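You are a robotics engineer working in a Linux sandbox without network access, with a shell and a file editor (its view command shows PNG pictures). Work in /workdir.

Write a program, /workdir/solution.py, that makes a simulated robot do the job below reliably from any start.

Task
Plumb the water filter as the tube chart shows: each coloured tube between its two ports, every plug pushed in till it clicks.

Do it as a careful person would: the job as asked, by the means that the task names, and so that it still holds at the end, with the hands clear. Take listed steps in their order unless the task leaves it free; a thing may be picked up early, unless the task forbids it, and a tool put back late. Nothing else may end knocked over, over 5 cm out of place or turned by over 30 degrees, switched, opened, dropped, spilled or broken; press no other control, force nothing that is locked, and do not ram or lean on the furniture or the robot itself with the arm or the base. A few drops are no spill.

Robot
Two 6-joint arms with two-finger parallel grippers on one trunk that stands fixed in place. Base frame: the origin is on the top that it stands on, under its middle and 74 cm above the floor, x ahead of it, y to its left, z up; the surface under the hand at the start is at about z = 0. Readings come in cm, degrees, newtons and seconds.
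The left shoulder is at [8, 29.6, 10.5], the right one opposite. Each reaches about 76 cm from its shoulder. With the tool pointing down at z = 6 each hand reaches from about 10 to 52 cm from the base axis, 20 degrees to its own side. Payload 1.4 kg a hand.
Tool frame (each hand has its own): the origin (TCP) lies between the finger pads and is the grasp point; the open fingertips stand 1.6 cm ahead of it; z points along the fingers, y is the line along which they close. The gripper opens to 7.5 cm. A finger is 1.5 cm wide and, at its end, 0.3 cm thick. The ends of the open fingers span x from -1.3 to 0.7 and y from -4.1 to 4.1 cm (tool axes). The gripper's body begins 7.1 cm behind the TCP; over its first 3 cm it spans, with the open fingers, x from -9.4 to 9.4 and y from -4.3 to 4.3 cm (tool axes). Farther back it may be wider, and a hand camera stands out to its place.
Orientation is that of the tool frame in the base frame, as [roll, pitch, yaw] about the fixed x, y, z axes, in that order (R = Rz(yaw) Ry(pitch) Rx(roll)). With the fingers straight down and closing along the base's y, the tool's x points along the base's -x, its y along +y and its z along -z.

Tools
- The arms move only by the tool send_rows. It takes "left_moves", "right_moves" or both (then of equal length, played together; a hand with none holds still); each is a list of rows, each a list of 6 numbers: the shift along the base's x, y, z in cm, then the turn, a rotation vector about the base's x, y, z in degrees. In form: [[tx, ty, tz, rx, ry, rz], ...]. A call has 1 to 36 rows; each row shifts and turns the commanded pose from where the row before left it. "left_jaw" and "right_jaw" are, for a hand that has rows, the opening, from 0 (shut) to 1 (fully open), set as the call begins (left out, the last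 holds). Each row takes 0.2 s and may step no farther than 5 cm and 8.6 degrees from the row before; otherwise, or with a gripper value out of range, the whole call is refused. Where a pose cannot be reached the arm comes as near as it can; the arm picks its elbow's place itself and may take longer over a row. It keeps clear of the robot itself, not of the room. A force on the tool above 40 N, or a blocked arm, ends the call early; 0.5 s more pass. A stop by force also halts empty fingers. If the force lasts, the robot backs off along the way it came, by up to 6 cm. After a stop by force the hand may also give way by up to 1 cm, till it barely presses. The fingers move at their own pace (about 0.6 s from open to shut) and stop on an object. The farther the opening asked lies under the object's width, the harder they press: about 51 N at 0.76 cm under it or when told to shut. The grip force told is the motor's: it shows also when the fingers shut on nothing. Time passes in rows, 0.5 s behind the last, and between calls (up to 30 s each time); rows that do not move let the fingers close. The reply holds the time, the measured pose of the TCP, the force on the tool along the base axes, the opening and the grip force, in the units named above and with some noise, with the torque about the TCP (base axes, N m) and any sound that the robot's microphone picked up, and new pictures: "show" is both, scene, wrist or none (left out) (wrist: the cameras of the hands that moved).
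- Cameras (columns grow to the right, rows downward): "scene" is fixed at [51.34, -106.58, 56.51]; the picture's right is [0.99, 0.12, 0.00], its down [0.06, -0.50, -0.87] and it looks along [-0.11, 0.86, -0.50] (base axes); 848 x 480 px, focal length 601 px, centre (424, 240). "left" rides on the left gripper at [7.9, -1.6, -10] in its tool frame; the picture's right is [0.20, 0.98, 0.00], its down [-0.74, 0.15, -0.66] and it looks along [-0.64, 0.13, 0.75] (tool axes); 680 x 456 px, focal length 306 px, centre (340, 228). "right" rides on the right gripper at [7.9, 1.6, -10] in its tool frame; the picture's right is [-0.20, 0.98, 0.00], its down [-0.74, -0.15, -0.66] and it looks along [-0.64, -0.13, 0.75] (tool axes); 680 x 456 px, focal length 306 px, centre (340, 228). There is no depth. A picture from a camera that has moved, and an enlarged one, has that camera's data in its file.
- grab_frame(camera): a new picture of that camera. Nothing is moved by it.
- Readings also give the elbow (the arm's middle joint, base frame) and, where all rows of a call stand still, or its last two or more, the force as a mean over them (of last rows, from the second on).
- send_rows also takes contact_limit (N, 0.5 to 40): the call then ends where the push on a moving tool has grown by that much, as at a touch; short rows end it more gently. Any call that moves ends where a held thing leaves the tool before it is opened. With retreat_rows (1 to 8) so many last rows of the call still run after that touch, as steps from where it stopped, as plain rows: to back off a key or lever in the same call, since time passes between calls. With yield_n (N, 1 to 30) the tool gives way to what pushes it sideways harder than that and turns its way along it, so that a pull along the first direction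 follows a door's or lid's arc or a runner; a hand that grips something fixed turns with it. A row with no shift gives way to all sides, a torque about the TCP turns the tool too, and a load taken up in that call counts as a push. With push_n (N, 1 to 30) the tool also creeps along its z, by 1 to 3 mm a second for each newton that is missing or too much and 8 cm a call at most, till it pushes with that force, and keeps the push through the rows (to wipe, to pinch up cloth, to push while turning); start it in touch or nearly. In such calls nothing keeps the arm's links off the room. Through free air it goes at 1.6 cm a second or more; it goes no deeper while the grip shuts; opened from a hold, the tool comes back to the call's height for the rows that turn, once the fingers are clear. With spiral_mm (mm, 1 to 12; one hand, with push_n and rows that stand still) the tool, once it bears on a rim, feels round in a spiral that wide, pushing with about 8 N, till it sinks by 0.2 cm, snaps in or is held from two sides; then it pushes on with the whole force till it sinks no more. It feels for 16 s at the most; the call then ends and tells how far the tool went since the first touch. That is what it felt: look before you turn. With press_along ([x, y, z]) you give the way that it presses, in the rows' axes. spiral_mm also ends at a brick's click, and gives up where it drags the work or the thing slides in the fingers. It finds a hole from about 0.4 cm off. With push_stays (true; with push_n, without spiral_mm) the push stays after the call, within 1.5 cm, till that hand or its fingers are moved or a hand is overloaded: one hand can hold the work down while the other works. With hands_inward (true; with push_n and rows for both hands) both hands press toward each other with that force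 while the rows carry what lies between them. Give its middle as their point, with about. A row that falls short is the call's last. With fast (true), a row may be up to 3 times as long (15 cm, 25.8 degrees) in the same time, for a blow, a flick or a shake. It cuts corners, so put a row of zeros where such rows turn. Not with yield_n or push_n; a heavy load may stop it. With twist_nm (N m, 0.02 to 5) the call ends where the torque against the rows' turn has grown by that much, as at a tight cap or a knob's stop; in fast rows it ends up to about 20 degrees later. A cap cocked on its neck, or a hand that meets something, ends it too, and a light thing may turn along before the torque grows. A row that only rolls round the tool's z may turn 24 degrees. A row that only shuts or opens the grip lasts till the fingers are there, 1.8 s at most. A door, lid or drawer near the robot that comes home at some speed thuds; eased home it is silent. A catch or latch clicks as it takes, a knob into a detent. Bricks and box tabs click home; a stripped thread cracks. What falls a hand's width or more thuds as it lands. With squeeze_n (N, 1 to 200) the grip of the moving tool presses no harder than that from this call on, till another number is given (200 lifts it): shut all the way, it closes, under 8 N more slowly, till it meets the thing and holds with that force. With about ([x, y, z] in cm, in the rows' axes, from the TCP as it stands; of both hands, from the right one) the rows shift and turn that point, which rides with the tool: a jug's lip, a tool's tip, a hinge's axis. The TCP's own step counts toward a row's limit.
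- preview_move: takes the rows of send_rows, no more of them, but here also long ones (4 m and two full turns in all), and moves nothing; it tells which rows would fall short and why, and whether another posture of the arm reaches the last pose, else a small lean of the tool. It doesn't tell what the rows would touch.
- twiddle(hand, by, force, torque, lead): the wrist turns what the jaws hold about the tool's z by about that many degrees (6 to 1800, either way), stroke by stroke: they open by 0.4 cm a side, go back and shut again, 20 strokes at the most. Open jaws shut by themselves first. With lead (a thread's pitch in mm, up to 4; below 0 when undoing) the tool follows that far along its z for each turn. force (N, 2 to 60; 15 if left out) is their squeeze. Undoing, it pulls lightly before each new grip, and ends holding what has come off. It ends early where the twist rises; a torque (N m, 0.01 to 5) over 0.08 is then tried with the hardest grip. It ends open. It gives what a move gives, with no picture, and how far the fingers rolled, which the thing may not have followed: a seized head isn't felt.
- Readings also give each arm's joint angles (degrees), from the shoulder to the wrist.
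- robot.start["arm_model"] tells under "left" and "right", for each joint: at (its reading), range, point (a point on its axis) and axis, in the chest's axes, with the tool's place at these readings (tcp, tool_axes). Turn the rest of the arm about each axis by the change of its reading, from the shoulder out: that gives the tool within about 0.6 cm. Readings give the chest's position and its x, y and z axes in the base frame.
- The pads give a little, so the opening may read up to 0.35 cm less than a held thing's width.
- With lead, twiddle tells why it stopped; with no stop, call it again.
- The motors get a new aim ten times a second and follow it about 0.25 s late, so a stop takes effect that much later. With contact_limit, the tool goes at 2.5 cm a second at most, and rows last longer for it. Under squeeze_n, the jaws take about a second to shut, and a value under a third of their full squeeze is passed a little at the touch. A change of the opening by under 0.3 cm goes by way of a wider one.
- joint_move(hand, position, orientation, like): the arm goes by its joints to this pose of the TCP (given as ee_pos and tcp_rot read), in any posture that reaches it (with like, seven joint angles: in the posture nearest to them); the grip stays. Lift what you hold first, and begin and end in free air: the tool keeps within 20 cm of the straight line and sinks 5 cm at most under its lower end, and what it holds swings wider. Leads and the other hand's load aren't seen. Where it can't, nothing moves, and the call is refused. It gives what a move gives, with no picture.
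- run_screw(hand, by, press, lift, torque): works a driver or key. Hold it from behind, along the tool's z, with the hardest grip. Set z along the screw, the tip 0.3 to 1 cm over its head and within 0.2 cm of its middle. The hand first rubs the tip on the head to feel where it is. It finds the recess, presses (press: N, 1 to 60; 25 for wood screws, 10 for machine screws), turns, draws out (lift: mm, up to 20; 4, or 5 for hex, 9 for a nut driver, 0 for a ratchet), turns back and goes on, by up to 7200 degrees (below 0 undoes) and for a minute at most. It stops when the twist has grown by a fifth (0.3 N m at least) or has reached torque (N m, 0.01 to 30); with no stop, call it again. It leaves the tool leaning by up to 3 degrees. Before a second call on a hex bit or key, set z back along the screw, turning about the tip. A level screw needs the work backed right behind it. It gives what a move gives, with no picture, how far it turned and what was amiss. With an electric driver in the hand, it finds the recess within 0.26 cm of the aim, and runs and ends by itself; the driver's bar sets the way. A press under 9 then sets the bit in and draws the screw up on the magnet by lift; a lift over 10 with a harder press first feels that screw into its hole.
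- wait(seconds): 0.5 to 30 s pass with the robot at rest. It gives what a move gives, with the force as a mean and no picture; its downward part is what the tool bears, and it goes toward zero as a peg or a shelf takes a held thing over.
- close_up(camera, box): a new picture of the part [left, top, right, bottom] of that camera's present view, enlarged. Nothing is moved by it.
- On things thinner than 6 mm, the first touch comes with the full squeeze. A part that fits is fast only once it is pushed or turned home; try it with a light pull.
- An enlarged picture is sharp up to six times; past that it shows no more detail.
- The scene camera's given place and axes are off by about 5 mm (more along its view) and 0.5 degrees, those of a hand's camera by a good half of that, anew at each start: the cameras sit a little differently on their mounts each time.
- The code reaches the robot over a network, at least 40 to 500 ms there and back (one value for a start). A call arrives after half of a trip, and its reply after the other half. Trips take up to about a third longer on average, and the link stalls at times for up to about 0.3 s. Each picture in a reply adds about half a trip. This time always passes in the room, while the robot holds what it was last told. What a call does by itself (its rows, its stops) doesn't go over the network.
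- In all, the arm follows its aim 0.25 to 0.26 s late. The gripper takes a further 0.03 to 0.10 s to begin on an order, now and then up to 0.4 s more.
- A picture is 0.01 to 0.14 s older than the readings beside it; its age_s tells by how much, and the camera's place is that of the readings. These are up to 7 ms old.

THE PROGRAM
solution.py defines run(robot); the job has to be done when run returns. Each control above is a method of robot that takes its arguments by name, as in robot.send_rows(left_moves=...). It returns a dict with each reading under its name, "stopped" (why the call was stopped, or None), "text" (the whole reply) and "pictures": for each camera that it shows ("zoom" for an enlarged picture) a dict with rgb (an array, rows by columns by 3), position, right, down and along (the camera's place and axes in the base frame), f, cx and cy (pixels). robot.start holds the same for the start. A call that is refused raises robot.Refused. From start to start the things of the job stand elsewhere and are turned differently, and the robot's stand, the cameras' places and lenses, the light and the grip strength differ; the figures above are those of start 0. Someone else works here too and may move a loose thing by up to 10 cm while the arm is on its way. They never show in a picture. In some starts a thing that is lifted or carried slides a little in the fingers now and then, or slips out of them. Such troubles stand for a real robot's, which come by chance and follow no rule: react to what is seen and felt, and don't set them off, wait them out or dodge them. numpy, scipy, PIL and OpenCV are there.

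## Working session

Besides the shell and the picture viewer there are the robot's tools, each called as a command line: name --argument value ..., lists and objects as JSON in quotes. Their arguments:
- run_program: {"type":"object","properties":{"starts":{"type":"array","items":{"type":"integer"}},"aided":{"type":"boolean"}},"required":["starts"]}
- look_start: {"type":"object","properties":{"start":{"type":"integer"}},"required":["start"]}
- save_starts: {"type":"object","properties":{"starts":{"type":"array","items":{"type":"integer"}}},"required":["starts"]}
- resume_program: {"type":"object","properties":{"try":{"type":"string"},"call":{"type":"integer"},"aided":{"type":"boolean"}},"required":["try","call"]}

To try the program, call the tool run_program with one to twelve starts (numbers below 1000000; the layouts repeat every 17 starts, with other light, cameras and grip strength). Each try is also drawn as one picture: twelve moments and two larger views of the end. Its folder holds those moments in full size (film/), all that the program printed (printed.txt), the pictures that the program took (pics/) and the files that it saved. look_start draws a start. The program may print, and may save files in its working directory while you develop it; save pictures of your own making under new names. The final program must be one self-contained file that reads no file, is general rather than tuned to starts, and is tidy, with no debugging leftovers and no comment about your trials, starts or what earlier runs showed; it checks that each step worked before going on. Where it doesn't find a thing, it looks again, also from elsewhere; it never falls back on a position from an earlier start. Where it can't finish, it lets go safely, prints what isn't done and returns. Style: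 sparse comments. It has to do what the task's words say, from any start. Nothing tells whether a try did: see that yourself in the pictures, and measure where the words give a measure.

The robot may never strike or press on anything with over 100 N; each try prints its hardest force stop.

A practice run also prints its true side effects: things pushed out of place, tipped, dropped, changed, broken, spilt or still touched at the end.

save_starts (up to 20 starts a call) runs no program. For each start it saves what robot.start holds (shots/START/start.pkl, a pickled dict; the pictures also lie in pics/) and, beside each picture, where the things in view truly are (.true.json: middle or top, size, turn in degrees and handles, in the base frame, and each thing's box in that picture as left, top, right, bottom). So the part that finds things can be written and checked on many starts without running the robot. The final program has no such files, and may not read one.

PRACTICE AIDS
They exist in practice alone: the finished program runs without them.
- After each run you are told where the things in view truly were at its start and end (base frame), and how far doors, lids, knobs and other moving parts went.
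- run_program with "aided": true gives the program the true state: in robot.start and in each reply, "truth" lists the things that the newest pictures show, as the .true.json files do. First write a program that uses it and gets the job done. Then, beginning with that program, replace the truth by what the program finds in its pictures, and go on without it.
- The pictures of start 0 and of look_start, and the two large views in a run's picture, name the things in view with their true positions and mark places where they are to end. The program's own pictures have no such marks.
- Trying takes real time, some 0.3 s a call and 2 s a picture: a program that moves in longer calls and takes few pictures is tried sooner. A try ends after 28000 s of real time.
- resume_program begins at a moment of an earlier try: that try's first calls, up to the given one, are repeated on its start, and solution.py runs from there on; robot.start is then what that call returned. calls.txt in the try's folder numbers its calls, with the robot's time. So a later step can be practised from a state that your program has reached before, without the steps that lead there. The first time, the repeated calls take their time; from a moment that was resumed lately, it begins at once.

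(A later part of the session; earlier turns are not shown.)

```bash
cd /workdir; wc -l parts/*.py; ls dev; ls runs | tail -12; cat dev/plan.json
```

```text
  184 parts/p1_geometry.py
  282 parts/p2_calibration.py
  193 parts/p3_room.py
  153 parts/p4_arm.py
  296 parts/p5_sight.py
  288 parts/p6_plan.py
  454 parts/p7_job.py
 1850 total
__pycache__
build.py
c1.py
c2.py
c3.py
c4.py
c5.py
c6.py
c7.py
cal12.pkl
cals.pkl
core.py
e1.py
ed.py
f1.py
f2.py
f3.py
g1.py
g2.py
g3.py
g4.py
g5.py
g6.py
grip.pkl
h1.py
h10.py
h11.py
h2.py
h3.py
h4.py
h5.py
h6.py
h7.py
h8.py
h9.py
kin.py
lg.sh
m1.py
m2.py
m3.py
m4.py
m5.py
mont.py
near.py
ov.py
ov2.py
parts_v1
plan.json
pv.py
rl.py
rows.py
s1.py
t1.py
t2.py
t3.py
t4.py
t5.py
truth.py
views.pkl
vis0.py
viz.py
world.pkl
wrap.py
x1.py
x_cam.py
xl.py
023_start0
023_start13
023_start2
023_start5
023_start6
023_start9
024_start11
024_start13
024_start2
024_start3
024_start5
024_start6
{"3":{"exec":"x_cam.py"},"2":{"order":["black","blue"]},"6":{"order":["black","blue"]},"13":{"order":["black","blue"]},"5":{"order":["green","blue"]},"11":{"order":["blue","black"]}}
```

```bash
cd /workdir; cat parts/p1*.py parts/p2*.py
```

```text
"""Plumbs the water filter as its tube chart shows.

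The right arm calibrates itself on the filter's ports. For each tube it then picks one plug
at a slant (turning the tube on the table first if need be), pushes it into its port, and
takes the other plug, which hangs beside it, to the second port. Units: cm, degrees, newtons.
"""
import copy

import cv2
import numpy as np
from scipy import ndimage
from scipy.optimize import least_squares
from scipy.sparse.csgraph import dijkstra
from scipy.spatial import ConvexHull
from scipy.spatial.transform import Rotation

UP = np.array([0., 0., 1.])

# The arms
SHOULDER = {'left': np.array([6., 30., 10.5]), 'right': np.array([6., -30., 10.5])}
UPPER, FORE, FORE_ANGLE = 26.4, np.hypot(24.5, 6.0), np.degrees(np.arctan2(6.0, 24.5))
WRIST, TOOL_X, TOOL_Z = 7.4, 4.4, 16.63
Q_LOW = np.array([-140., -70, 24, -88, 2, -118])
Q_HIGH = np.array([140., 118, 175, 88, 178, 118])
STIFFNESS = np.array([80., 80, 80, 10, 10, 10])  # N m per radian
JAW = 7.5
PARKED = np.array([-5., -22, 88, 85, 90, 0])

# The filter, in its own frame: origin under its middle, x away from the labels' reader
PORT_TOP = 6.1
PORTS = {
    'FEED': (-5.02, 17.73), 'SEDIMENT OUT': (-8.5, 11.16), 'CARBON OUT': (-8.5, 4.16),
    'PUMP OUT': (-8.5, -2.84), 'WASTE': (-8.5, -8.93), 'PURE': (-8.5, -12.73),
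    'TAP': (-3.5, -17.43), 'DRAIN': (8.5, -17.43), 'MEMBRANE IN': (8.5, -10.83),
    'PUMP IN': (8.5, -2.84), 'CARBON IN': (8.5, 4.16), 'SEDIMENT IN': (8.5, 11.16)}
PORT_NAMES = list(PORTS)
PORT_XYZ = np.array([(*PORTS[name], PORT_TOP) for name in PORT_NAMES])
BOARD_HALF = np.array([12.5, 20.5, 0.5])
CARTRIDGES = np.array([11.16, 4.16, -2.84, -10.83])
CARTRIDGE_HEIGHT, CARTRIDGE_RADIUS, CARTRIDGE_HALF, PORT_RADIUS = 3.3, 2.5, 6.5, 1.05

# A plug is given by the middle of its body and its axis toward the stem
PLUG_RADIUS, PLUG_FRONT, PLUG_TIP, PLUG_REAR = 0.75, 1.15, 2.65, -1.95
TUBE_RADIUS, U_WIDTH = 0.32, 5.2

# The chart, in its own frame: origin under the middle of its lower edge
CHART_HALF, CHART_HEIGHT, CHART_LEAN = 21.2, 30.2, 29.0


def unit(v):
    v = np.asarray(v, float)
    return v / np.maximum(np.linalg.norm(v, axis=-1, keepdims=True), 1e-12)


def norm(v):
    return np.linalg.norm(v, axis=-1)


def heading(degrees):
    a = np.radians(degrees)
    return np.stack([np.cos(a), np.sin(a), np.zeros_like(a)], -1)


def azimuth(v):
    return np.degrees(np.arctan2(v[..., 1], v[..., 0]))


def angle(a, b):
    return np.degrees(np.arccos(np.clip((unit(a) * unit(b)).sum(-1), -1, 1)))


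def wrap(degrees):
    return (degrees + 180) % 360 - 180


def turn(v):
    """Rotation matrices for rotation vectors."""
    v = np.asarray(v, float)
    return Rotation.from_rotvec(np.radians(v.reshape(-1, 3))).as_matrix().reshape(v.shape + (3,))


def turn_vector(R):
    return np.degrees(Rotation.from_matrix(R).as_rotvec())


def turn_onto(a, b):
    return turn(unit(np.cross(a, b)) * angle(a, b)[..., None])


def pose(R, p):
    R, p = np.asarray(R, float), np.asarray(p, float)
    T = np.zeros(np.broadcast_shapes(R.shape[:-2], p.shape[:-1]) + (4, 4))
    T[..., :3, :3], T[..., :3, 3], T[..., 3, 3] = R, p, 1
    return T


def nudge(v):
    return pose(turn(v[3:]), v[:3])


def flat_pose(x, y, yaw):
    return pose(turn([0, 0, yaw]), [x, y, 0])


def shifted(T, d):
    return pose(T[..., :3, :3], T[..., :3, 3] + d)


def inverse(T):
    R = np.swapaxes(T[..., :3, :3], -1, -2)
    return pose(R, -(R @ T[..., :3, 3:])[..., 0])


def apply(T, points):
    """Points (k, 3) or one point, moved by one pose or by each of many."""
    points = np.asarray(points, float)
    moved = points @ np.swapaxes(T[..., :3, :3], -1, -2)
    return moved + (T[..., None, :3, 3] if T.ndim > 2 and points.ndim > 1 else T[..., :3, 3])


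def grid(*axes):
    return [g.ravel() for g in np.meshgrid(*axes, indexing='ij')]


def links(hand, q):
    """Shoulder, elbow, forearm root, wrist and wrist centre, and the tool's pose."""
    q = np.radians(np.asarray(q, float))
    out = heading(np.degrees(q[..., 0]))
    side = np.cross(UP, out)

    def ray(a):
        return np.sin(a)[..., None] * out + np.cos(a)[..., None] * UP

    bend, pitch = q[..., 1] + q[..., 2], q[..., 1] + q[..., 2] + q[..., 3]
    shoulder = SHOULDER[hand] + 2 * out
    elbow = shoulder + UPPER * ray(q[..., 1])
    root = elbow + 6 * ray(bend - np.pi / 2)
    wrist = root + 24.5 * ray(bend)
    centre = wrist + WRIST * ray(pitch)
    s, c = np.sin(q[..., 4:5]), np.cos(q[..., 4:5])
    z = s * ray(pitch) + c * side
    x = np.cos(q[..., 5:6]) * ray(pitch + np.pi / 2) + np.sin(q[..., 5:6]) * (s * side - c * ray(pitch))
    T = pose(np.stack([x, np.cross(z, x), z], -1), centre + TOOL_X * x + TOOL_Z * z)
    return (shoulder, elbow, root, wrist, centre, ray(pitch - np.pi / 2)), T


def forward(hand, q):
    return links(hand, q)[1]


def joints(hand, T):
    """Joint angles (elbow up, signs as on the right arm) for tool poses; nan where out of reach."""
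    x, z = T[..., :3, 0], T[..., :3, 2]
    w = T[..., :3, 3] - TOOL_X * x - TOOL_Z * z - SHOULDER[hand]
    q1 = np.arctan2(w[..., 1], w[..., 0])
    c, s = np.cos(q1), np.sin(q1)
    z_out, z_side = c * z[..., 0] + s * z[..., 1], c * z[..., 1] - s * z[..., 0]
    x_out, x_side = c * x[..., 0] + s * x[..., 1], c * x[..., 1] - s * x[..., 0]
    pitch = np.arctan2(z_out, z[..., 2]) % (2 * np.pi)
    lean = np.arcsin(np.clip(z_side, -1, 1))
    along = np.sin(pitch) * x_out + np.cos(pitch) * x[..., 2]
    roll = np.arctan2(x_side * np.cos(lean) - along * np.sin(lean),
                      np.cos(pitch) * x_out - np.sin(pitch) * x[..., 2])
    r = np.hypot(w[..., 0], w[..., 1]) - 2 - WRIST * np.sin(pitch)
    h = w[..., 2] - WRIST * np.cos(pitch)
    with np.errstate(invalid='ignore'):
        bend = np.arccos((r * r + h * h - UPPER ** 2 - FORE ** 2) / (2 * UPPER * FORE))
    q2 = np.arctan2(r, h) - np.arctan2(FORE * np.sin(bend), UPPER + FORE * np.cos(bend))
    q3 = bend + np.radians(FORE_ANGLE)
    return np.degrees(np.stack([q1, q2, q3, pitch - q2 - q3, np.pi / 2 - lean, roll], -1))


def joint_room(q):
    return np.nan_to_num(np.minimum(q - Q_LOW, Q_HIGH - q), nan=-99).min(-1)


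def tool_axes(axis, closing, theta):
    """The tool's axes when a plug along `axis` lies theta degrees from its z toward its x."""
    y = unit(closing - (closing * axis).sum(-1, keepdims=True) * axis)
    t = np.radians(theta)[..., None]
    z = np.cos(t) * axis - np.sin(t) * np.cross(y, axis)
    return np.stack([np.cross(y, z), np.broadcast_to(y, z.shape), z], -1)


class View:
    """A picture, with the pose of its camera."""

    def __init__(self, picture, camera, q=None, gap=None):
        self.rgb = picture['rgb']
        self.f, self.centre = picture['f'], np.array([picture['cx'], picture['cy']])
        self.size = np.array(self.rgb.shape[1::-1])
        self.camera, self.q, self.gap = camera, q, gap
        self.hidden = np.zeros(self.rgb.shape[:2], np.uint8)
        self.depth = None  # how far off the known things are that each pixel shows

    def project(self, points, camera=None):
        local = apply(inverse(self.camera if camera is None else camera), points)
        return self.centre + self.f * local[..., :2] / np.maximum(local[..., 2:], 1e-2)

    def ray(self, uv):
        d = (np.asarray(uv, float) - self.centre) / self.f
        return unit(np.concatenate([d, np.ones_like(d[..., :1])], -1) @ self.camera[:3, :3].T)

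    def sample(self, image, uv, outside=np.nan):
        """Values of an image of this view at the pixels uv (rows, columns, 2)."""
        uv = np.clip(uv, -1e4, 1e4).astype(np.float32) - 0.5
        return cv2.remap(image, uv[..., 0], uv[..., 1], cv2.INTER_LINEAR, borderValue=(outside,) * 4)

    def sample_at(self, image, points):
        """The like at points in space; nan where they lie behind a known thing."""
        uv = self.project(points)
        values = self.sample(image, uv)
        if self.depth is not None:
            values[self.sample(self.depth, uv, 999) < norm(points - self.camera[:3, 3])] = np.nan
        return values

    def sees(self, points):
        uv = np.floor(np.clip(self.project(points), -1e4, 1e4)).astype(int)
        inside = ((uv >= 1) & (uv < self.size - 1)).all(-1)
        uv = np.clip(uv, 0, self.size - 1)
        return inside & (self.hidden[uv[..., 1], uv[..., 0]] == 0)

    def hide(self, points, pad=0):
        """Marks the convex hull of these points as out of sight."""
        local = apply(inverse(self.camera), points)
        if (local[:, 2] > 1).sum() > 2:
            hull = cv2.convexHull(np.clip(self.project(points[local[:, 2] > 1]), -2e4, 2e4).astype(np.int32))
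            cv2.fillConvexPoly(self.hidden, hull, 1)
            if pad >= 1:
                cv2.polylines(self.hidden, [hull], True, 1, int(2 * pad))

    def on_level(self, uv, height):
        ray, eye = self.ray(uv), self.camera[:3, 3]
        return eye + ray * (height - eye[2]) / ray[..., 2:]

    def pixels(self):
        """The picture in floats, nan where it is hidden."""
        image = self.rgb.astype(np.float32)
        image[self.hidden > 0] = np.nan
        return image


def disc(inner, outer, step):
    n = int(1 / step) + 1
    r = np.hypot(*np.mgrid[-n:n + 1, -n:n + 1]) * step
    k = np.clip((outer - r) / step + 0.5, 0, 1) * (np.clip((r - inner) / step + 0.5, 0, 1) if inner else 1)
    return (k / k.sum()).astype(np.float32)


def port_likeness(grey, step):
    """How much each place of a top view looks like a dark hole in an even collar; and the contrast."""
    known, grey = np.isfinite(grey).astype(np.float32), np.nan_to_num(grey)

    def stats(kernel):
        mean = cv2.filter2D(grey, -1, kernel)
        return mean, np.sqrt(np.maximum(cv2.filter2D(grey * grey, -1, kernel) - mean ** 2, 0))

    collar, collar_spread = stats(disc(0.42, 0.8, step))
    contrast = collar - cv2.filter2D(grey, -1, disc(0, 0.3, step))
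    score = contrast / (collar_spread + 0.5 * stats(disc(0, 0.22, step))[1] + 0.06 * collar + 1)
    return score * (cv2.filter2D(known, -1, disc(0, 0.8, step)) > 0.999), contrast


def port_candidates(view, frame, half):
    step = 0.08
    x, y = np.meshgrid(np.arange(-half[0], half[0], step), np.arange(-half[1], half[1], step), indexing='ij')
    points = apply(frame, np.stack([x, y, np.full_like(x, PORT_TOP)], -1))
    score = port_likeness(view.sample(view.pixels().mean(2), view.project(points)), step)[0]
    peaks = np.argwhere((score == cv2.dilate(score, np.ones((13, 13)))) & (score > 1.0))
    peaks = peaks[np.argsort(-score[tuple(peaks.T)])[:24]]
    return points[tuple(peaks.T)], score[tuple(peaks.T)]


def locate_ports(view, ports, reach):
    """Indices and pixels of the ports that are seen within `reach` of where they should be."""
    step, grey = 0.025, view.pixels().mean(2)
    m = int(reach / step)
    n = m + 42
    x, y = np.mgrid[-n:n + 1, -n:n + 1] * step
    found, pixels = [], []
    for i in np.flatnonzero(view.sees(ports)):
        if angle(view.camera[:3, 3] - ports[i], UP) > 62:
            continue
        patch = view.sample(grey, view.project(ports[i] + np.stack([x, y, 0 * x], -1)))
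        score, contrast = (a[n - m:n + m + 1, n - m:n + m + 1] for a in port_likeness(patch, step))
        if score.max() < 1.2:
            continue
        a, b = np.unravel_index((contrast * (score > 0.6 * score.max())).argmax(), score.shape)
        if 0 < a < 2 * m and 0 < b < 2 * m:
            offset = [peak_offset(contrast[a - 1:a + 2, b]) + a - m, peak_offset(contrast[a, b - 1:b + 2]) + b - m, 0]
            found.append(i)
            pixels.append(view.project(ports[i] + step * np.array(offset)))
    return np.array(found, int), np.array(pixels).reshape(-1, 2)


def peak_offset(three):
    a, b, c = three
    return np.clip(0.5 * (a - c) / np.minimum(a - 2 * b + c, -1e-9), -1, 1)


def resect(view, points, pixels, shift, tilt):
    """The camera pose that shows points at pixels, near the view's own; and each point's error."""
    weight = 0.2 / np.repeat([shift, tilt], 3)

    def errors(v):
        return np.r_[(view.project(points, view.camera @ nudge(v)) - pixels).ravel() * 306 / view.f, v * weight]

    fit = least_squares(errors, np.zeros(6), loss='soft_l1', f_scale=0.5)
    return view.camera @ nudge(fit.x), norm(fit.fun[:-6].reshape(-1, 2))


def find_board(view, near=None):
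    """The filter's pose as this view shows it, with the ports seen and their pixels; or None."""
    frame, half = (flat_pose(38, -22, 0), (34, 40)) if near is None else (near, (24, 32))
    points, score = port_candidates(view, frame, half)
    if len(points) < 4:
        return None
    seen, model = points[:, 0] + 1j * points[:, 1], PORT_XYZ[:, 0] + 1j * PORT_XYZ[:, 1]
    a, b, i, j = grid(*map(np.arange, (len(seen), len(seen), 12, 12)))
    a, b, i, j = (k[(a < b) & (i != j) & (b < 12)] for k in (a, b, i, j))
    scale = (seen[a] - seen[b]) / (model[i] - model[j])
    keep = (abs(abs(scale) - 1) < 0.15) & (scale.real > 0) & (abs(model[i] - model[j]) > 6)
    scale, origin = scale[keep], (seen[a] - scale * model[i])[keep]
    miss = abs((origin[:, None] + scale[:, None] * model)[:, :, None] - seen)
    votes = (np.clip(1 - miss / 1.5, 0, 1) * np.minimum(score, 2.5)).max(2).sum(1)
    best, read = None, view.camera
    for k in np.argsort(-votes)[:40:4]:
        board = flat_pose(origin[k].real, origin[k].imag, np.degrees(np.angle(scale[k])))
        ports, matched = apply(board, PORT_XYZ), miss[k].min(1) < 1.3
        if matched.sum() < 4:
            continue
        view.camera = resect(view, ports[matched], view.project(points[miss[k].argmin(1)[matched]]), 2, 5)[0]
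        found, pixels = locate_ports(view, ports, 0.3)
        if len(found) >= 4:
            error = resect(view, ports[found], pixels, 2, 5)[1]
            good = error < 0.6
            if best is None or good.sum() > len(best[1]):
                best = board, found[good], pixels[good]
        view.camera = read
    return best


def match_board(view, board, empty, reach):
    """The filter's pose, near a guess, that fits the empty ports in a view; and how many of them agree."""
    found, pixels = locate_ports(view, apply(board, PORT_XYZ[empty]), reach)
    if not len(found):
        return board, 0
    seen = view.on_level(pixels, PORT_TOP)

    def errors(v):
        return np.r_[(apply(board @ flat_pose(*v), PORT_XYZ[empty[found]]) - seen).ravel(), 0.02 * v[2]]

    fit = least_squares(errors, np.zeros(3), loss='soft_l1', f_scale=0.1)
    return board @ flat_pose(*fit.x), (norm(fit.fun[:-1].reshape(-1, 3)) < 0.25).sum()


class Calibration:
    """Where one arm's tool and camera truly are for a reading, and where the filter is.

    The unknowns: the tilt and height of the arm's foot, the joints' offsets, the camera's
    mount, the joints' sag under the arm's weight, and the filter's place on the table.
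    """
    SPREAD = np.r_[0.8, 0.8, 0.3, [0.8] * 3, [2.5] * 3, [0.35] * 3, [0.3] * 3, 0.06, 0.1, 0.5, 0.5, 30, 30, 30]
    USUAL = np.r_[np.zeros(15), 0.03, 0.08, 0.4, 0.4, 0, 0, 0]
    SHAKE = np.repeat([0.06, 0.15], 3)

    def __init__(self, hand, mount):
        self.hand, self.given_mount = hand, mount
        self.values, self.sightings = self.USUAL.copy(), []

    @property
    def board(self):
        return flat_pose(*self.values[19:])

    @board.setter
    def board(self, T):
        self.values[19:] = T[0, 3], T[1, 3], azimuth(T[:3, 0])

    @property
    def mount(self):
        return self.given_mount @ nudge(self.values[9:15])

    def foot(self, v):
        R = turn([v[0], v[1], 0])
        return pose(R, SHOULDER[self.hand] - R @ SHOULDER[self.hand] + v[2] * UP)

    def bias(self, q, v):
        (shoulder, elbow, _, wrist, centre, outward), T = links(self.hand, q)
        side = np.cross(UP, heading(q[..., 0]))
        hand = centre + 5 * T[..., :3, 2]

        def lever(point, pivot, axis):
            return -0.1 * (np.cross(point - pivot, UP) * axis).sum(-1)

        load = np.stack([1.7 * lever(elbow, shoulder, side) + lever(wrist, shoulder, side) + 1.2 * lever(hand, shoulder, side),
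                         lever(wrist, elbow, side) + 1.2 * lever(hand, elbow, side),
                         1.2 * lever(hand, wrist, side), 1.2 * lever(hand, centre, -outward)], -1)
        none = np.zeros_like(load[..., :1])
        return v[3:9] + np.concatenate([none, load * v[15:19], none], -1)

    def tool(self, q, v=None):
        v = self.values if v is None else v
        return self.foot(v) @ forward(self.hand, q + self.bias(q, v))

    def reading(self, T):
        """The joint readings at which the tool truly has the pose T."""
        q = joints(self.hand, inverse(self.foot(self.values)) @ T)
        return q - self.bias(q, self.values)

    def note(self, view, found, pixels):
        ports = apply(self.board, PORT_XYZ[found])
        here = view.project(ports)
        J = np.stack([(view.project(ports, view.camera @ nudge(d)) - here).ravel() for d in np.diag(self.SHAKE)], 1)
        noise = 0.15 * np.sqrt(view.f / 306)
        whiten = np.linalg.inv(np.linalg.cholesky(J @ J.T + noise ** 2 * np.eye(len(J))))
        self.sightings.append((view.q, PORT_XYZ[found], (pixels - view.centre) / view.f, whiten * view.f))

    def fit(self):
        q = np.array([s[0] for s in self.sightings])

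        def errors(v):
            seen_from = inverse(self.tool(q, v) @ self.given_mount @ nudge(v[9:15])) @ flat_pose(*v[19:])
            out = [((v - self.USUAL) / self.SPREAD)[:19]]
            for T, (_, ports, slopes, whiten) in zip(seen_from, self.sightings):
                local = apply(T, ports)
                out.append(whiten @ (local[:, :2] / local[:, 2:] - slopes).ravel())
            return np.concatenate(out)

        self.values = least_squares(errors, self.values, loss='soft_l1', f_scale=3, x_scale=self.SPREAD,
                                    max_nfev=40).x


def calibrate(cal, views):
    """Fits a calibration to the ports in the first views; tells whether enough of them were seen."""
    boards = sorted(((find_board(view), view) for view in views), key=lambda item: -len(item[0][1]) if item[0] else 0)
    if not boards[0][0] or len(boards[0][0][1]) < 6:
        return False
    board, cal.sightings = boards[0][0][0], []
    cal.board = board
    for seen, view in boards:
        if seen and len(seen[1]) >= 5 and norm(seen[0][:3, 3] - board[:3, 3]) < 6:
            cal.note(view, *seen[1:])
    for reach in (0.8, 0.4, None):
        cal.fit()
        for view in views:
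            view.camera = cal.tool(view.q) @ cal.mount
        if reach:
            sightings = [(view, *locate_ports(view, apply(cal.board, PORT_XYZ), reach)) for view in views]
            sightings = [sighting for sighting in sightings if len(sighting[1]) >= 2]
            if len(sightings) < 4:
                return False
            cal.sightings = []
            for sighting in sightings:
                cal.note(*sighting)
    return True


def reading_pose(reply, hand):
    return pose(Rotation.from_euler('xyz', reply[hand + '_tcp_rot'], degrees=True).as_matrix(), reply[hand + '_ee_pos'])


def camera_pose(picture):
    axes = np.stack([picture['right'], picture['down'], picture['along']], 1)
    return pose(Rotation.from_matrix(axes).as_matrix(), picture['position'])
```

```bash
cd /workdir; cat parts/p3*.py parts/p4*.py
```

```text
def finger_spheres(gap):
    """Spheres (x, y, z, radius, margin) that fill the two fingers, in the tool's axes."""
    spots = [(0.15, 1.25, 0.35), (0.35, 0.4, 0.4), (-0.8, 0.45, 0.4), (0.25, -0.7, 0.5), (-1.3, -0.7, 0.5)]
    spots += [(x, -2.0, 0.7) for x in (0.05, -1.1, -2.1)] + [(x, -3.7, 1.0) for x in (-0.2, -1.8, -3.4)]
    spots += [(x, -5.8, 1.3) for x in (-0.5, -2.5, -4.4, -6.2, -8.0)]
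    return np.array([(x, side * (gap / 2 + r - 0.1), z, r, 0.4 * r - 0.14) for x, z, r in spots for side in (-1, 1)])


HAND = np.array([(x, y, -8.4, 1.6, 0.4) for x in (-0.6, -3.1, -5.5, -7.9) for y in (-3, -1, 1, 3)]
                + [(-8.8, y, -7.7, 0.7, 0.4) for y in np.linspace(-3.8, 3.8, 7)]
                + [(-8.6, y, -5.3, 0.7, 0.4) for y in np.linspace(-3, 3, 6)]
                + [(-4.4, 0, z, 3.2, 0.5) for z in (-11, -13.8, -16.6)]
                + [(x, 0.8, -12, 0.7, 0.2) for x in (0.5, 2, 3.5, 5, 6.5)] + [(8.6, 1.6, -11, 2.0, 0.3)])
MARKS = np.array([(0, 0, 1), (8.6, 1.6, -11), (-9, 0, -6)])  # the fingertips, the camera and the heel


def body_spheres(hand, q, tool, gap):
    """Centres, radii and margins of spheres that fill the hand and the arm."""
    (shoulder, elbow, root, wrist, centre, outward), _ = links(hand, q)
    fixed = np.concatenate([finger_spheres(gap), HAND])
    arm = [centre - 6.4 * outward, centre - 3.2 * outward, (wrist + centre) / 2 - 4 * outward, elbow, root]
    arm += [wrist + k * (root - wrist) for k in (0, 0.2, 0.4, 0.6, 0.8)]
    arm += [elbow + k * (shoulder - elbow) for k in (0.2, 0.4)]
    return (np.concatenate([apply(tool, fixed[:, :3]), np.stack(arm, -2)], -2),
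            np.r_[fixed[:, 3], [3.3] * len(arm)], np.r_[fixed[:, 4], [0.8] * len(arm)])


def rod_distance(points, parts):
    """Each point's distance from the nearest rod."""
    points, parts = np.asarray(points, np.float32), np.asarray(parts, np.float32)
    a, d = parts[:, :3], parts[:, 3:6] - parts[:, :3]
    length = np.maximum((d * d).sum(1), 1e-6)
    along = points @ d.T - (a * d).sum(1)
    t = np.clip(along / length, 0, 1)
    square = (points * points).sum(1)[:, None] - 2 * points @ a.T + (a * a).sum(1) + t * (t * length - 2 * along)
    return (np.sqrt(np.maximum(square, 0)) - parts[:, 6]).min(1)


def cylinder_distance(radial, axial):
    return np.hypot(np.maximum(radial, 0), np.maximum(axial, 0)) + np.minimum(np.maximum(radial, axial), 0)


def rods(line, radius):
    """A polyline as rows of (start, end, radius)."""
    line = np.asarray(line, float)
    return np.c_[line[:-1], line[1:], np.broadcast_to(radius, len(line) - 1)]


class Room:
    """What the right arm has to keep clear of."""

    def __init__(self, cal, parked):
        self.cal, self.chart = cal, None
        centres, radii, _ = body_spheres('left', parked, forward('left', parked), 0)
        keep = radii > 1.5
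        self.robot = np.concatenate([
            np.c_[centres, centres, radii + 1][keep][12:], rods([(0, 0, 0), (0, 0, 4)], 9),
            rods([(0, 0, 8), (-18, 0, 70)], 6.5), rods([(6, 30, 0), (6, 30, 22)], 6),
            *[rods([(x, y - 8.5, -1), (x, y + 8.5, -1)], 2.6) for x in (4, 7.5) for y in (-30, 30)]])
        self.tubes, self.plugged, self.table = {}, set(), None
        self.mishaps = []  # poses of the tool at which something went wrong

    def across(self, bearing):
        """Directions that are given from the filter's x."""
        return heading(bearing + azimuth(self.cal.board[:3, 0]))

    def filter_rods(self):
        board = self.cal.board
        parts = [rods(apply(board, [(x, y, 0), (x, y, PORT_TOP - 1.1)]), 1.15) for x, y in PORTS.values()]
        parts += [rods(apply(board, [(-4.9, y, CARTRIDGE_HEIGHT), (4.9, y, CARTRIDGE_HEIGHT)]), 2.4) for y in CARTRIDGES]
        parts += [rods(apply(board, PORT_XYZ[k] + [[0, 0, 0], [0, 0, 2.2]]), 0.85) for k in self.plugged]
        return np.concatenate(parts)

    def span_table(self):
        """Takes the table to reach at least as far as the things that stand and lie on it."""
        corners = [apply(self.cal.board, np.stack(grid([-12.5, 12.5], [-20.5, 20.5], [0]), 1)),
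                   apply(self.chart, np.stack(grid([0, 10], [-CHART_HALF, CHART_HALF], [0]), 1)),
                   [(2, -40, 0), (2, 40, 0), (-4, 0, 0)], *[v[:, :3] for v in self.tubes.values()]]
        self.table = ConvexHull(np.concatenate(corners)[:, :2]).equations

    def overhang(self, points):
        return (points[..., :2] @ self.table[:, :2].T + self.table[:, 2]).max(-1)

    def firm_distance(self, points, table=True):
        """How far each point is from the nearest firm thing."""
        flat = points.reshape(-1, 3)
        local = apply(inverse(self.cal.board), flat)
        x, y, z = local.T
        ports = np.hypot(x[:, None] - PORT_XYZ[:, 0], y[:, None] - PORT_XYZ[:, 1])
        crest = np.hypot(abs(y[:, None] - CARTRIDGES).min(1), z - CARTRIDGE_HEIGHT)
        out = np.min([rod_distance(flat, self.robot), (abs(local) - BOARD_HALF).max(1), z + 99 * (not table),
                      cylinder_distance(crest - CARTRIDGE_RADIUS, abs(x) - CARTRIDGE_HALF),
                      cylinder_distance(ports.min(1) - PORT_RADIUS, z - PORT_TOP),
                      cylinder_distance(ports[:, list(self.plugged)].min(1, initial=99) - PLUG_RADIUS, z - PORT_TOP - 3)], 0)
        if self.chart is not None:
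            x, y, z = apply(inverse(self.chart), flat).T
            lean = np.radians(CHART_LEAN)
            face = z * np.sin(lean) - x * np.cos(lean)
            top = z - CHART_HEIGHT * np.cos(lean)
            out = np.minimum(out, np.maximum(np.maximum(face, top), abs(y) - CHART_HALF) - 0.5)
            out = np.minimum(out, 14 - x)
        return out.reshape(points.shape[:-1])

    def tube_distance(self, points, ignore=()):
        parts = [v for name, v in self.tubes.items() if name not in ignore]
        if not parts:
            return np.full(points.shape[:-1], 99.0)
        return rod_distance(points.reshape(-1, 3), np.concatenate(parts)).reshape(points.shape[:-1])

    def distance(self, points, ignore=()):
        """How far each point is from all that stands or lies on the table."""
        return np.minimum(self.firm_distance(points, False), self.tube_distance(points, ignore))

    def clearances(self, q, gap, ignore=(), load=None):
        """The least room, beyond the margins, to firm things and to tubes in each of the postures q."""
        q = np.atleast_2d(q)
        out = np.full((len(q), 2), -9.0)
        valid = np.isfinite(q).all(1)
        for part in np.array_split(np.flatnonzero(valid), 1 + valid.sum() // 20) if valid.any() else ():
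            tool = self.cal.tool(q[part])
            centres, radii, margins = body_spheres('right', q[part], tool, gap)
            shoulder, elbow = links('right', q[part])[0][:2]
            hand, upper = centres[:, :-9], (elbow - shoulder)[:, None]
            t = np.clip(((hand - shoulder[:, None]) * upper).sum(-1) / UPPER ** 2, 0, 1)
            own = np.minimum(norm(hand - shoulder[:, None] - t[..., None] * upper) - 3.5,
                             np.maximum(norm(hand[..., :2] - SHOULDER['right'][:2]) - 5.5, hand[..., 2] - 14))
            out[part, 0] = np.minimum((self.firm_distance(centres) - radii - margins).min(1), (own - radii[:-9]).min(1))
            out[part, 1] = (self.tube_distance(centres, ignore) - radii - margins).min(1)
            if load is not None:
                out[part, 1] = np.minimum(out[part, 1], self.distance(load(tool), ignore).min(1) - 1)
        return out

    def clearance(self, q, gap, ignore=(), load=None):
        return self.clearances(q, gap, ignore, load).min(1)

    def waypoints(self, ends, count):
        """Postures over the two ends of a way, and others scattered between and above them."""
        up, back = grid([5., 11, 18], [0., 7])
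        tools = self.cal.tool(ends)[:, None]
        raised = self.cal.reading(shifted(tools, up[:, None] * UP - back[:, None] * tools[..., :3, 2] * [1, 1, 0]))
        rng = np.random.default_rng(count)
        mix = np.clip(rng.choice([0, 0.5, 1], (count, 1)) + rng.normal(0, 0.25, (count, 6)), 0, 1)
        scatter = rng.normal([0, -14, -8, 0, 0, 0], [12, 15, 15, 15, 15, 15], (count, 6)) * rng.uniform(0.6, 0.8 + count / 200, (count, 1))
        nodes = np.clip(np.r_[raised.reshape(-1, 6), ends[0] + mix * (ends[1] - ends[0]) + scatter], Q_LOW + 5, Q_HIGH - 5)
        return nodes[np.isfinite(nodes).all(1)]

    def route(self, start, goal, gap, load=None):
        """Postures from start to goal, joined by free straight lines in the joints; or None."""
        ends = np.array([start, goal])
        least, places = self.clearance(ends, gap, (), load) - 0.3, apply(self.cal.tool(ends), MARKS)

        def free(q):
            away = norm(apply(self.cal.tool(q), MARKS)[:, None] - places).max(2)
            return self.clearance(q, gap, (), load) >= np.minimum(margin, (least + 0.1 * margin * np.maximum(away - 3, 0)).min(1))

        def joined(a, b):
            q = joint_line(a, b, 2.5)
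            return all(free(q[k::4]).all() for k in (2, 0, 1, 3) if k < len(q))

        for margin, count in ((2.0, 140), (1.6, 300), (0.8, 360)):
            if joined(start, goal):
                return ends
            nodes = self.waypoints(ends, count)
            way = shortest_way(np.r_[ends, nodes[free(nodes)]], joined)
            if way is not None:
                return way
        return None


def shortest_way(nodes, joined):
    """From the first posture to the second by way of the others; only the steps that are wanted get tested."""
    cost, tried = norm((nodes[:, None] - nodes) * [1.3, 1.5, 1.5, 1, 1, 1]) + 12, set()
    for _ in range(400):
        length, before = dijkstra(cost, indices=1, return_predecessors=True)
        if np.isinf(length[0]):
            break
        way = [0]
        while way[-1] != 1:
            way.append(before[way[-1]])
        for a, b in zip(way, way[1:]):
            if (a, b) not in tried and not joined(nodes[a], nodes[b]):
                cost[a, b] = cost[b, a] = 0
                break
            tried.add((a, b))
        else:
            return nodes[way]
    return None


def joint_line(a, b, step):
    return np.linspace(a, b, 2 + int(abs(b - a).max() / step))


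class Setback(Exception):
    """A step didn't work out."""


class Arm:
    """Moves the right arm by true poses and takes its pictures."""

    def __init__(self, robot):
        self.robot, self.state = robot, robot.start
        self.cal = Calibration('right', inverse(reading_pose(self.state, 'right'))
                               @ camera_pose(self.state['pictures']['right']))
        self.room = Room(self.cal, PARKED)
        self.clicks, self.aim = 0, None

    def posture(self, hand='right'):
        return joints(hand, reading_pose(self.state, hand))

    @property
    def tool(self):
        return self.cal.tool(self.posture())

    @property
    def gap(self):
        return self.state['right_grip_width']

    @property
    def lifted_by(self):
        return self.state.get('right_mean force', self.state['right_wrist_force'])[2]

    def send(self, poses, hand='right', start=None, rest=2, gap=None, **options):
        """Goes through these poses, given as they would be read; tells whether it was stopped."""
        poses = [reading_pose(self.state, hand) if start is None else start, *poses]
        rows = []
        for a, b in zip(poses, poses[1:]):
            step = np.r_[b[:3, 3] - a[:3, 3], turn_vector(b[:3, :3] @ a[:3, :3].T)]
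            parts = 1 + int(max(norm(step[:3]) / 4.9, norm(step[3:]) / 8.5))
            rows += [(step / parts).tolist()] * parts
        rows += [[0.0] * 6] * rest
        if gap is not None:
            options[hand + '_jaw'] = gap / JAW
        for k in range(0, len(rows), 36):
            self.state = self.robot.send_rows(**{hand + '_moves': rows[k:k + 36]}, **options)
            self.clicks += any(line.startswith('heard') and 'snap' in line for line in self.state['text'].splitlines())
            if self.state['stopped']:
                return True
        return False

    def follow(self, postures, hand='right', **options):
        poses = []
        for a, b in zip(postures, postures[1:]):
            T = forward(hand, np.linspace(a, b, 21))
            length = 20 * max(norm(np.diff(T[:, :3, 3], axis=0)).max() / 4.6,
                              norm(turn_vector(T[1:, :3, :3] @ np.swapaxes(T[:-1, :3, :3], 1, 2))).max() / 8.0)
            n = int(length) + 4
            speed = np.minimum(np.minimum(np.arange(1, n + 1), np.arange(n, 0, -1)), 3)
            poses.append(forward(hand, a + (np.cumsum(speed) / speed.sum())[:, None] * (b - a)))
        return self.send(np.concatenate(poses), hand, **options)

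    def travel(self, goal, gap=None, load=None):
        """Goes to a posture on a free way."""
        width = self.gap if gap is None else max(gap, self.gap)
        way = self.room.route(self.posture(), goal, width, load)
        if way is None:
            raise Setback('no free way')
        if self.follow(way, gap=gap):
            raise Setback('the arm was stopped on its way')

    def slide(self, *goals, step=1.5, **options):
        """Goes straight through true poses."""
        lines = [pose_line(a, b, step)[1:] for a, b in zip((self.tool, *goals), goals)]
        q = self.cal.reading(np.concatenate(lines))
        if joint_room(q).min() < -4:
            raise Setback('a pose is out of reach')
        if self.send(forward('right', q), **options):
            raise Setback('the hand was stopped')

    def settle(self, goal, point=(0, 0, 0), tries=4):
        """Works off what the soft joints leave over at a point of the tool."""
        for _ in range(tries):
            if norm((apply(self.tool, point) - apply(goal, point)) * [1, 1, 0.5]) < 0.1 or self.lifted_by > 6:
                break
            self.slide(goal)

    def press(self, point, *stages):
        """Goes through stages (pose, upward force, rows), bearing with a point of the tool on a firm thing.

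        The force comes from the joints' springs. Each call goes on from the aim of the one before;
        a first stage of no rows sets that aim.
        """
        aims = [self.aim]
        for T, force, rows in stages:
            q = self.cal.reading(T)
            levers = (apply(forward('right', q + 0.01 * np.eye(6)), point) - apply(forward('right', q), point))[:, 2]
            aim = q + np.degrees(force * levers / np.radians(1) / STIFFNESS)
            aims = aims + list(np.linspace(aims[-1], aim, rows + 1)[1:]) if rows else [aim]
        self.aim, aims = aims[-1], forward('right', np.array(aims))
        if self.send(aims[1:], start=aims[0]):
            raise Setback('the hand was stopped at a port')

    def back_off(self):
        """Takes a short step to where the hand has room."""
        here = self.tool
        steps = np.array([back * here[:3, k] + up * UP for k in (0, 2) for back in (0, -3, -6) for up in (0, 3, 6)]
                         + [back * unit(here[:3, 2] * [1, 1, 0]) + up * UP for back in (-4, -8) for up in (1, 4)])
        q = self.cal.reading(shifted(here, np.linspace(0.25, 1, 4)[:, None] * steps[:, None]))
        room = self.room.clearance(q.reshape(-1, 6), self.gap).reshape(-1, 4)
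        rating = np.minimum(room[:, -1], 2) + np.minimum(room, 0).mean(1) - 0.05 * norm(steps)
        best = np.where(joint_room(q).min(1) > -2, rating, -99).argmax()
        if best:
            self.send(forward('right', q[best]))

    def grip(self, gap, **options):
        self.send([], rest=3, gap=gap, **options)
        return self.gap

    def view(self, picture):
        q = joints('right', camera_pose(picture) @ inverse(self.cal.given_mount))
        view = View(picture, self.cal.tool(q) @ self.cal.mount, q, self.gap)
        hide_fingers(view, self.cal.tool(q))
        return view

    def look(self):
        return self.view(self.robot.grab_frame(camera='right')['pictures']['right'])

    def close_up(self, point, half):
        """An enlarged picture of what lies within `half` of a point."""
        lens = self.robot.start['pictures']['right']
        view = View(lens, self.tool @ self.cal.mount)
        rows = np.clip(half * view.f / norm(point - view.camera[:3, 3]), view.size[1] / 12, view.size[1] / 2)
        reach = rows * view.size / view.size[1]
        middle = np.clip(view.project(point), reach, view.size - reach)
        box = [int(round(k)) for k in np.r_[middle - reach, middle + reach]]
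        return self.view(self.robot.close_up(camera='right', box=box)['pictures']['zoom'])


def pose_line(a, b, step):
    shift, twist = b[:3, 3] - a[:3, 3], turn_vector(b[:3, :3] @ a[:3, :3].T)
    t = np.linspace(0, 1, 2 + int(max(norm(shift), norm(twist) / 3) / step))[:, None]
    return pose(turn(t * twist) @ a[:3, :3], a[:3, 3] + t * shift)


def hide_fingers(view, tool):
    half = view.gap / 2
    edge = [(0.55, 1.6, 0.25), (-0.3, 1.6, 0.25), (-1.3, 0.5, 0.45), (0.75, 0, 0.55)]
    root = [(0.75, -1.5, 1.1), (-2.3, -1.5, 1.1)]
    base = [(0.75, -5, 2.7), (0.75, -6.2, 2.8), (-9.2, -4.8, 2.7), (-9.2, -6.2, 2.8)]
    for side in (-1, 1):
        for outline in (edge + root, root + base):
            view.hide(apply(tool, [(x, side * (half + t * k), z) for x, z, t in outline for k in (0, 1)]), view.f / 200)
    wide = max(4.5, half + 2.9)
    view.hide(apply(tool, np.stack(grid([0.9, -9.2], [-wide, wide], [-6.0, -9.5]), 1)), view.f / 100)
```

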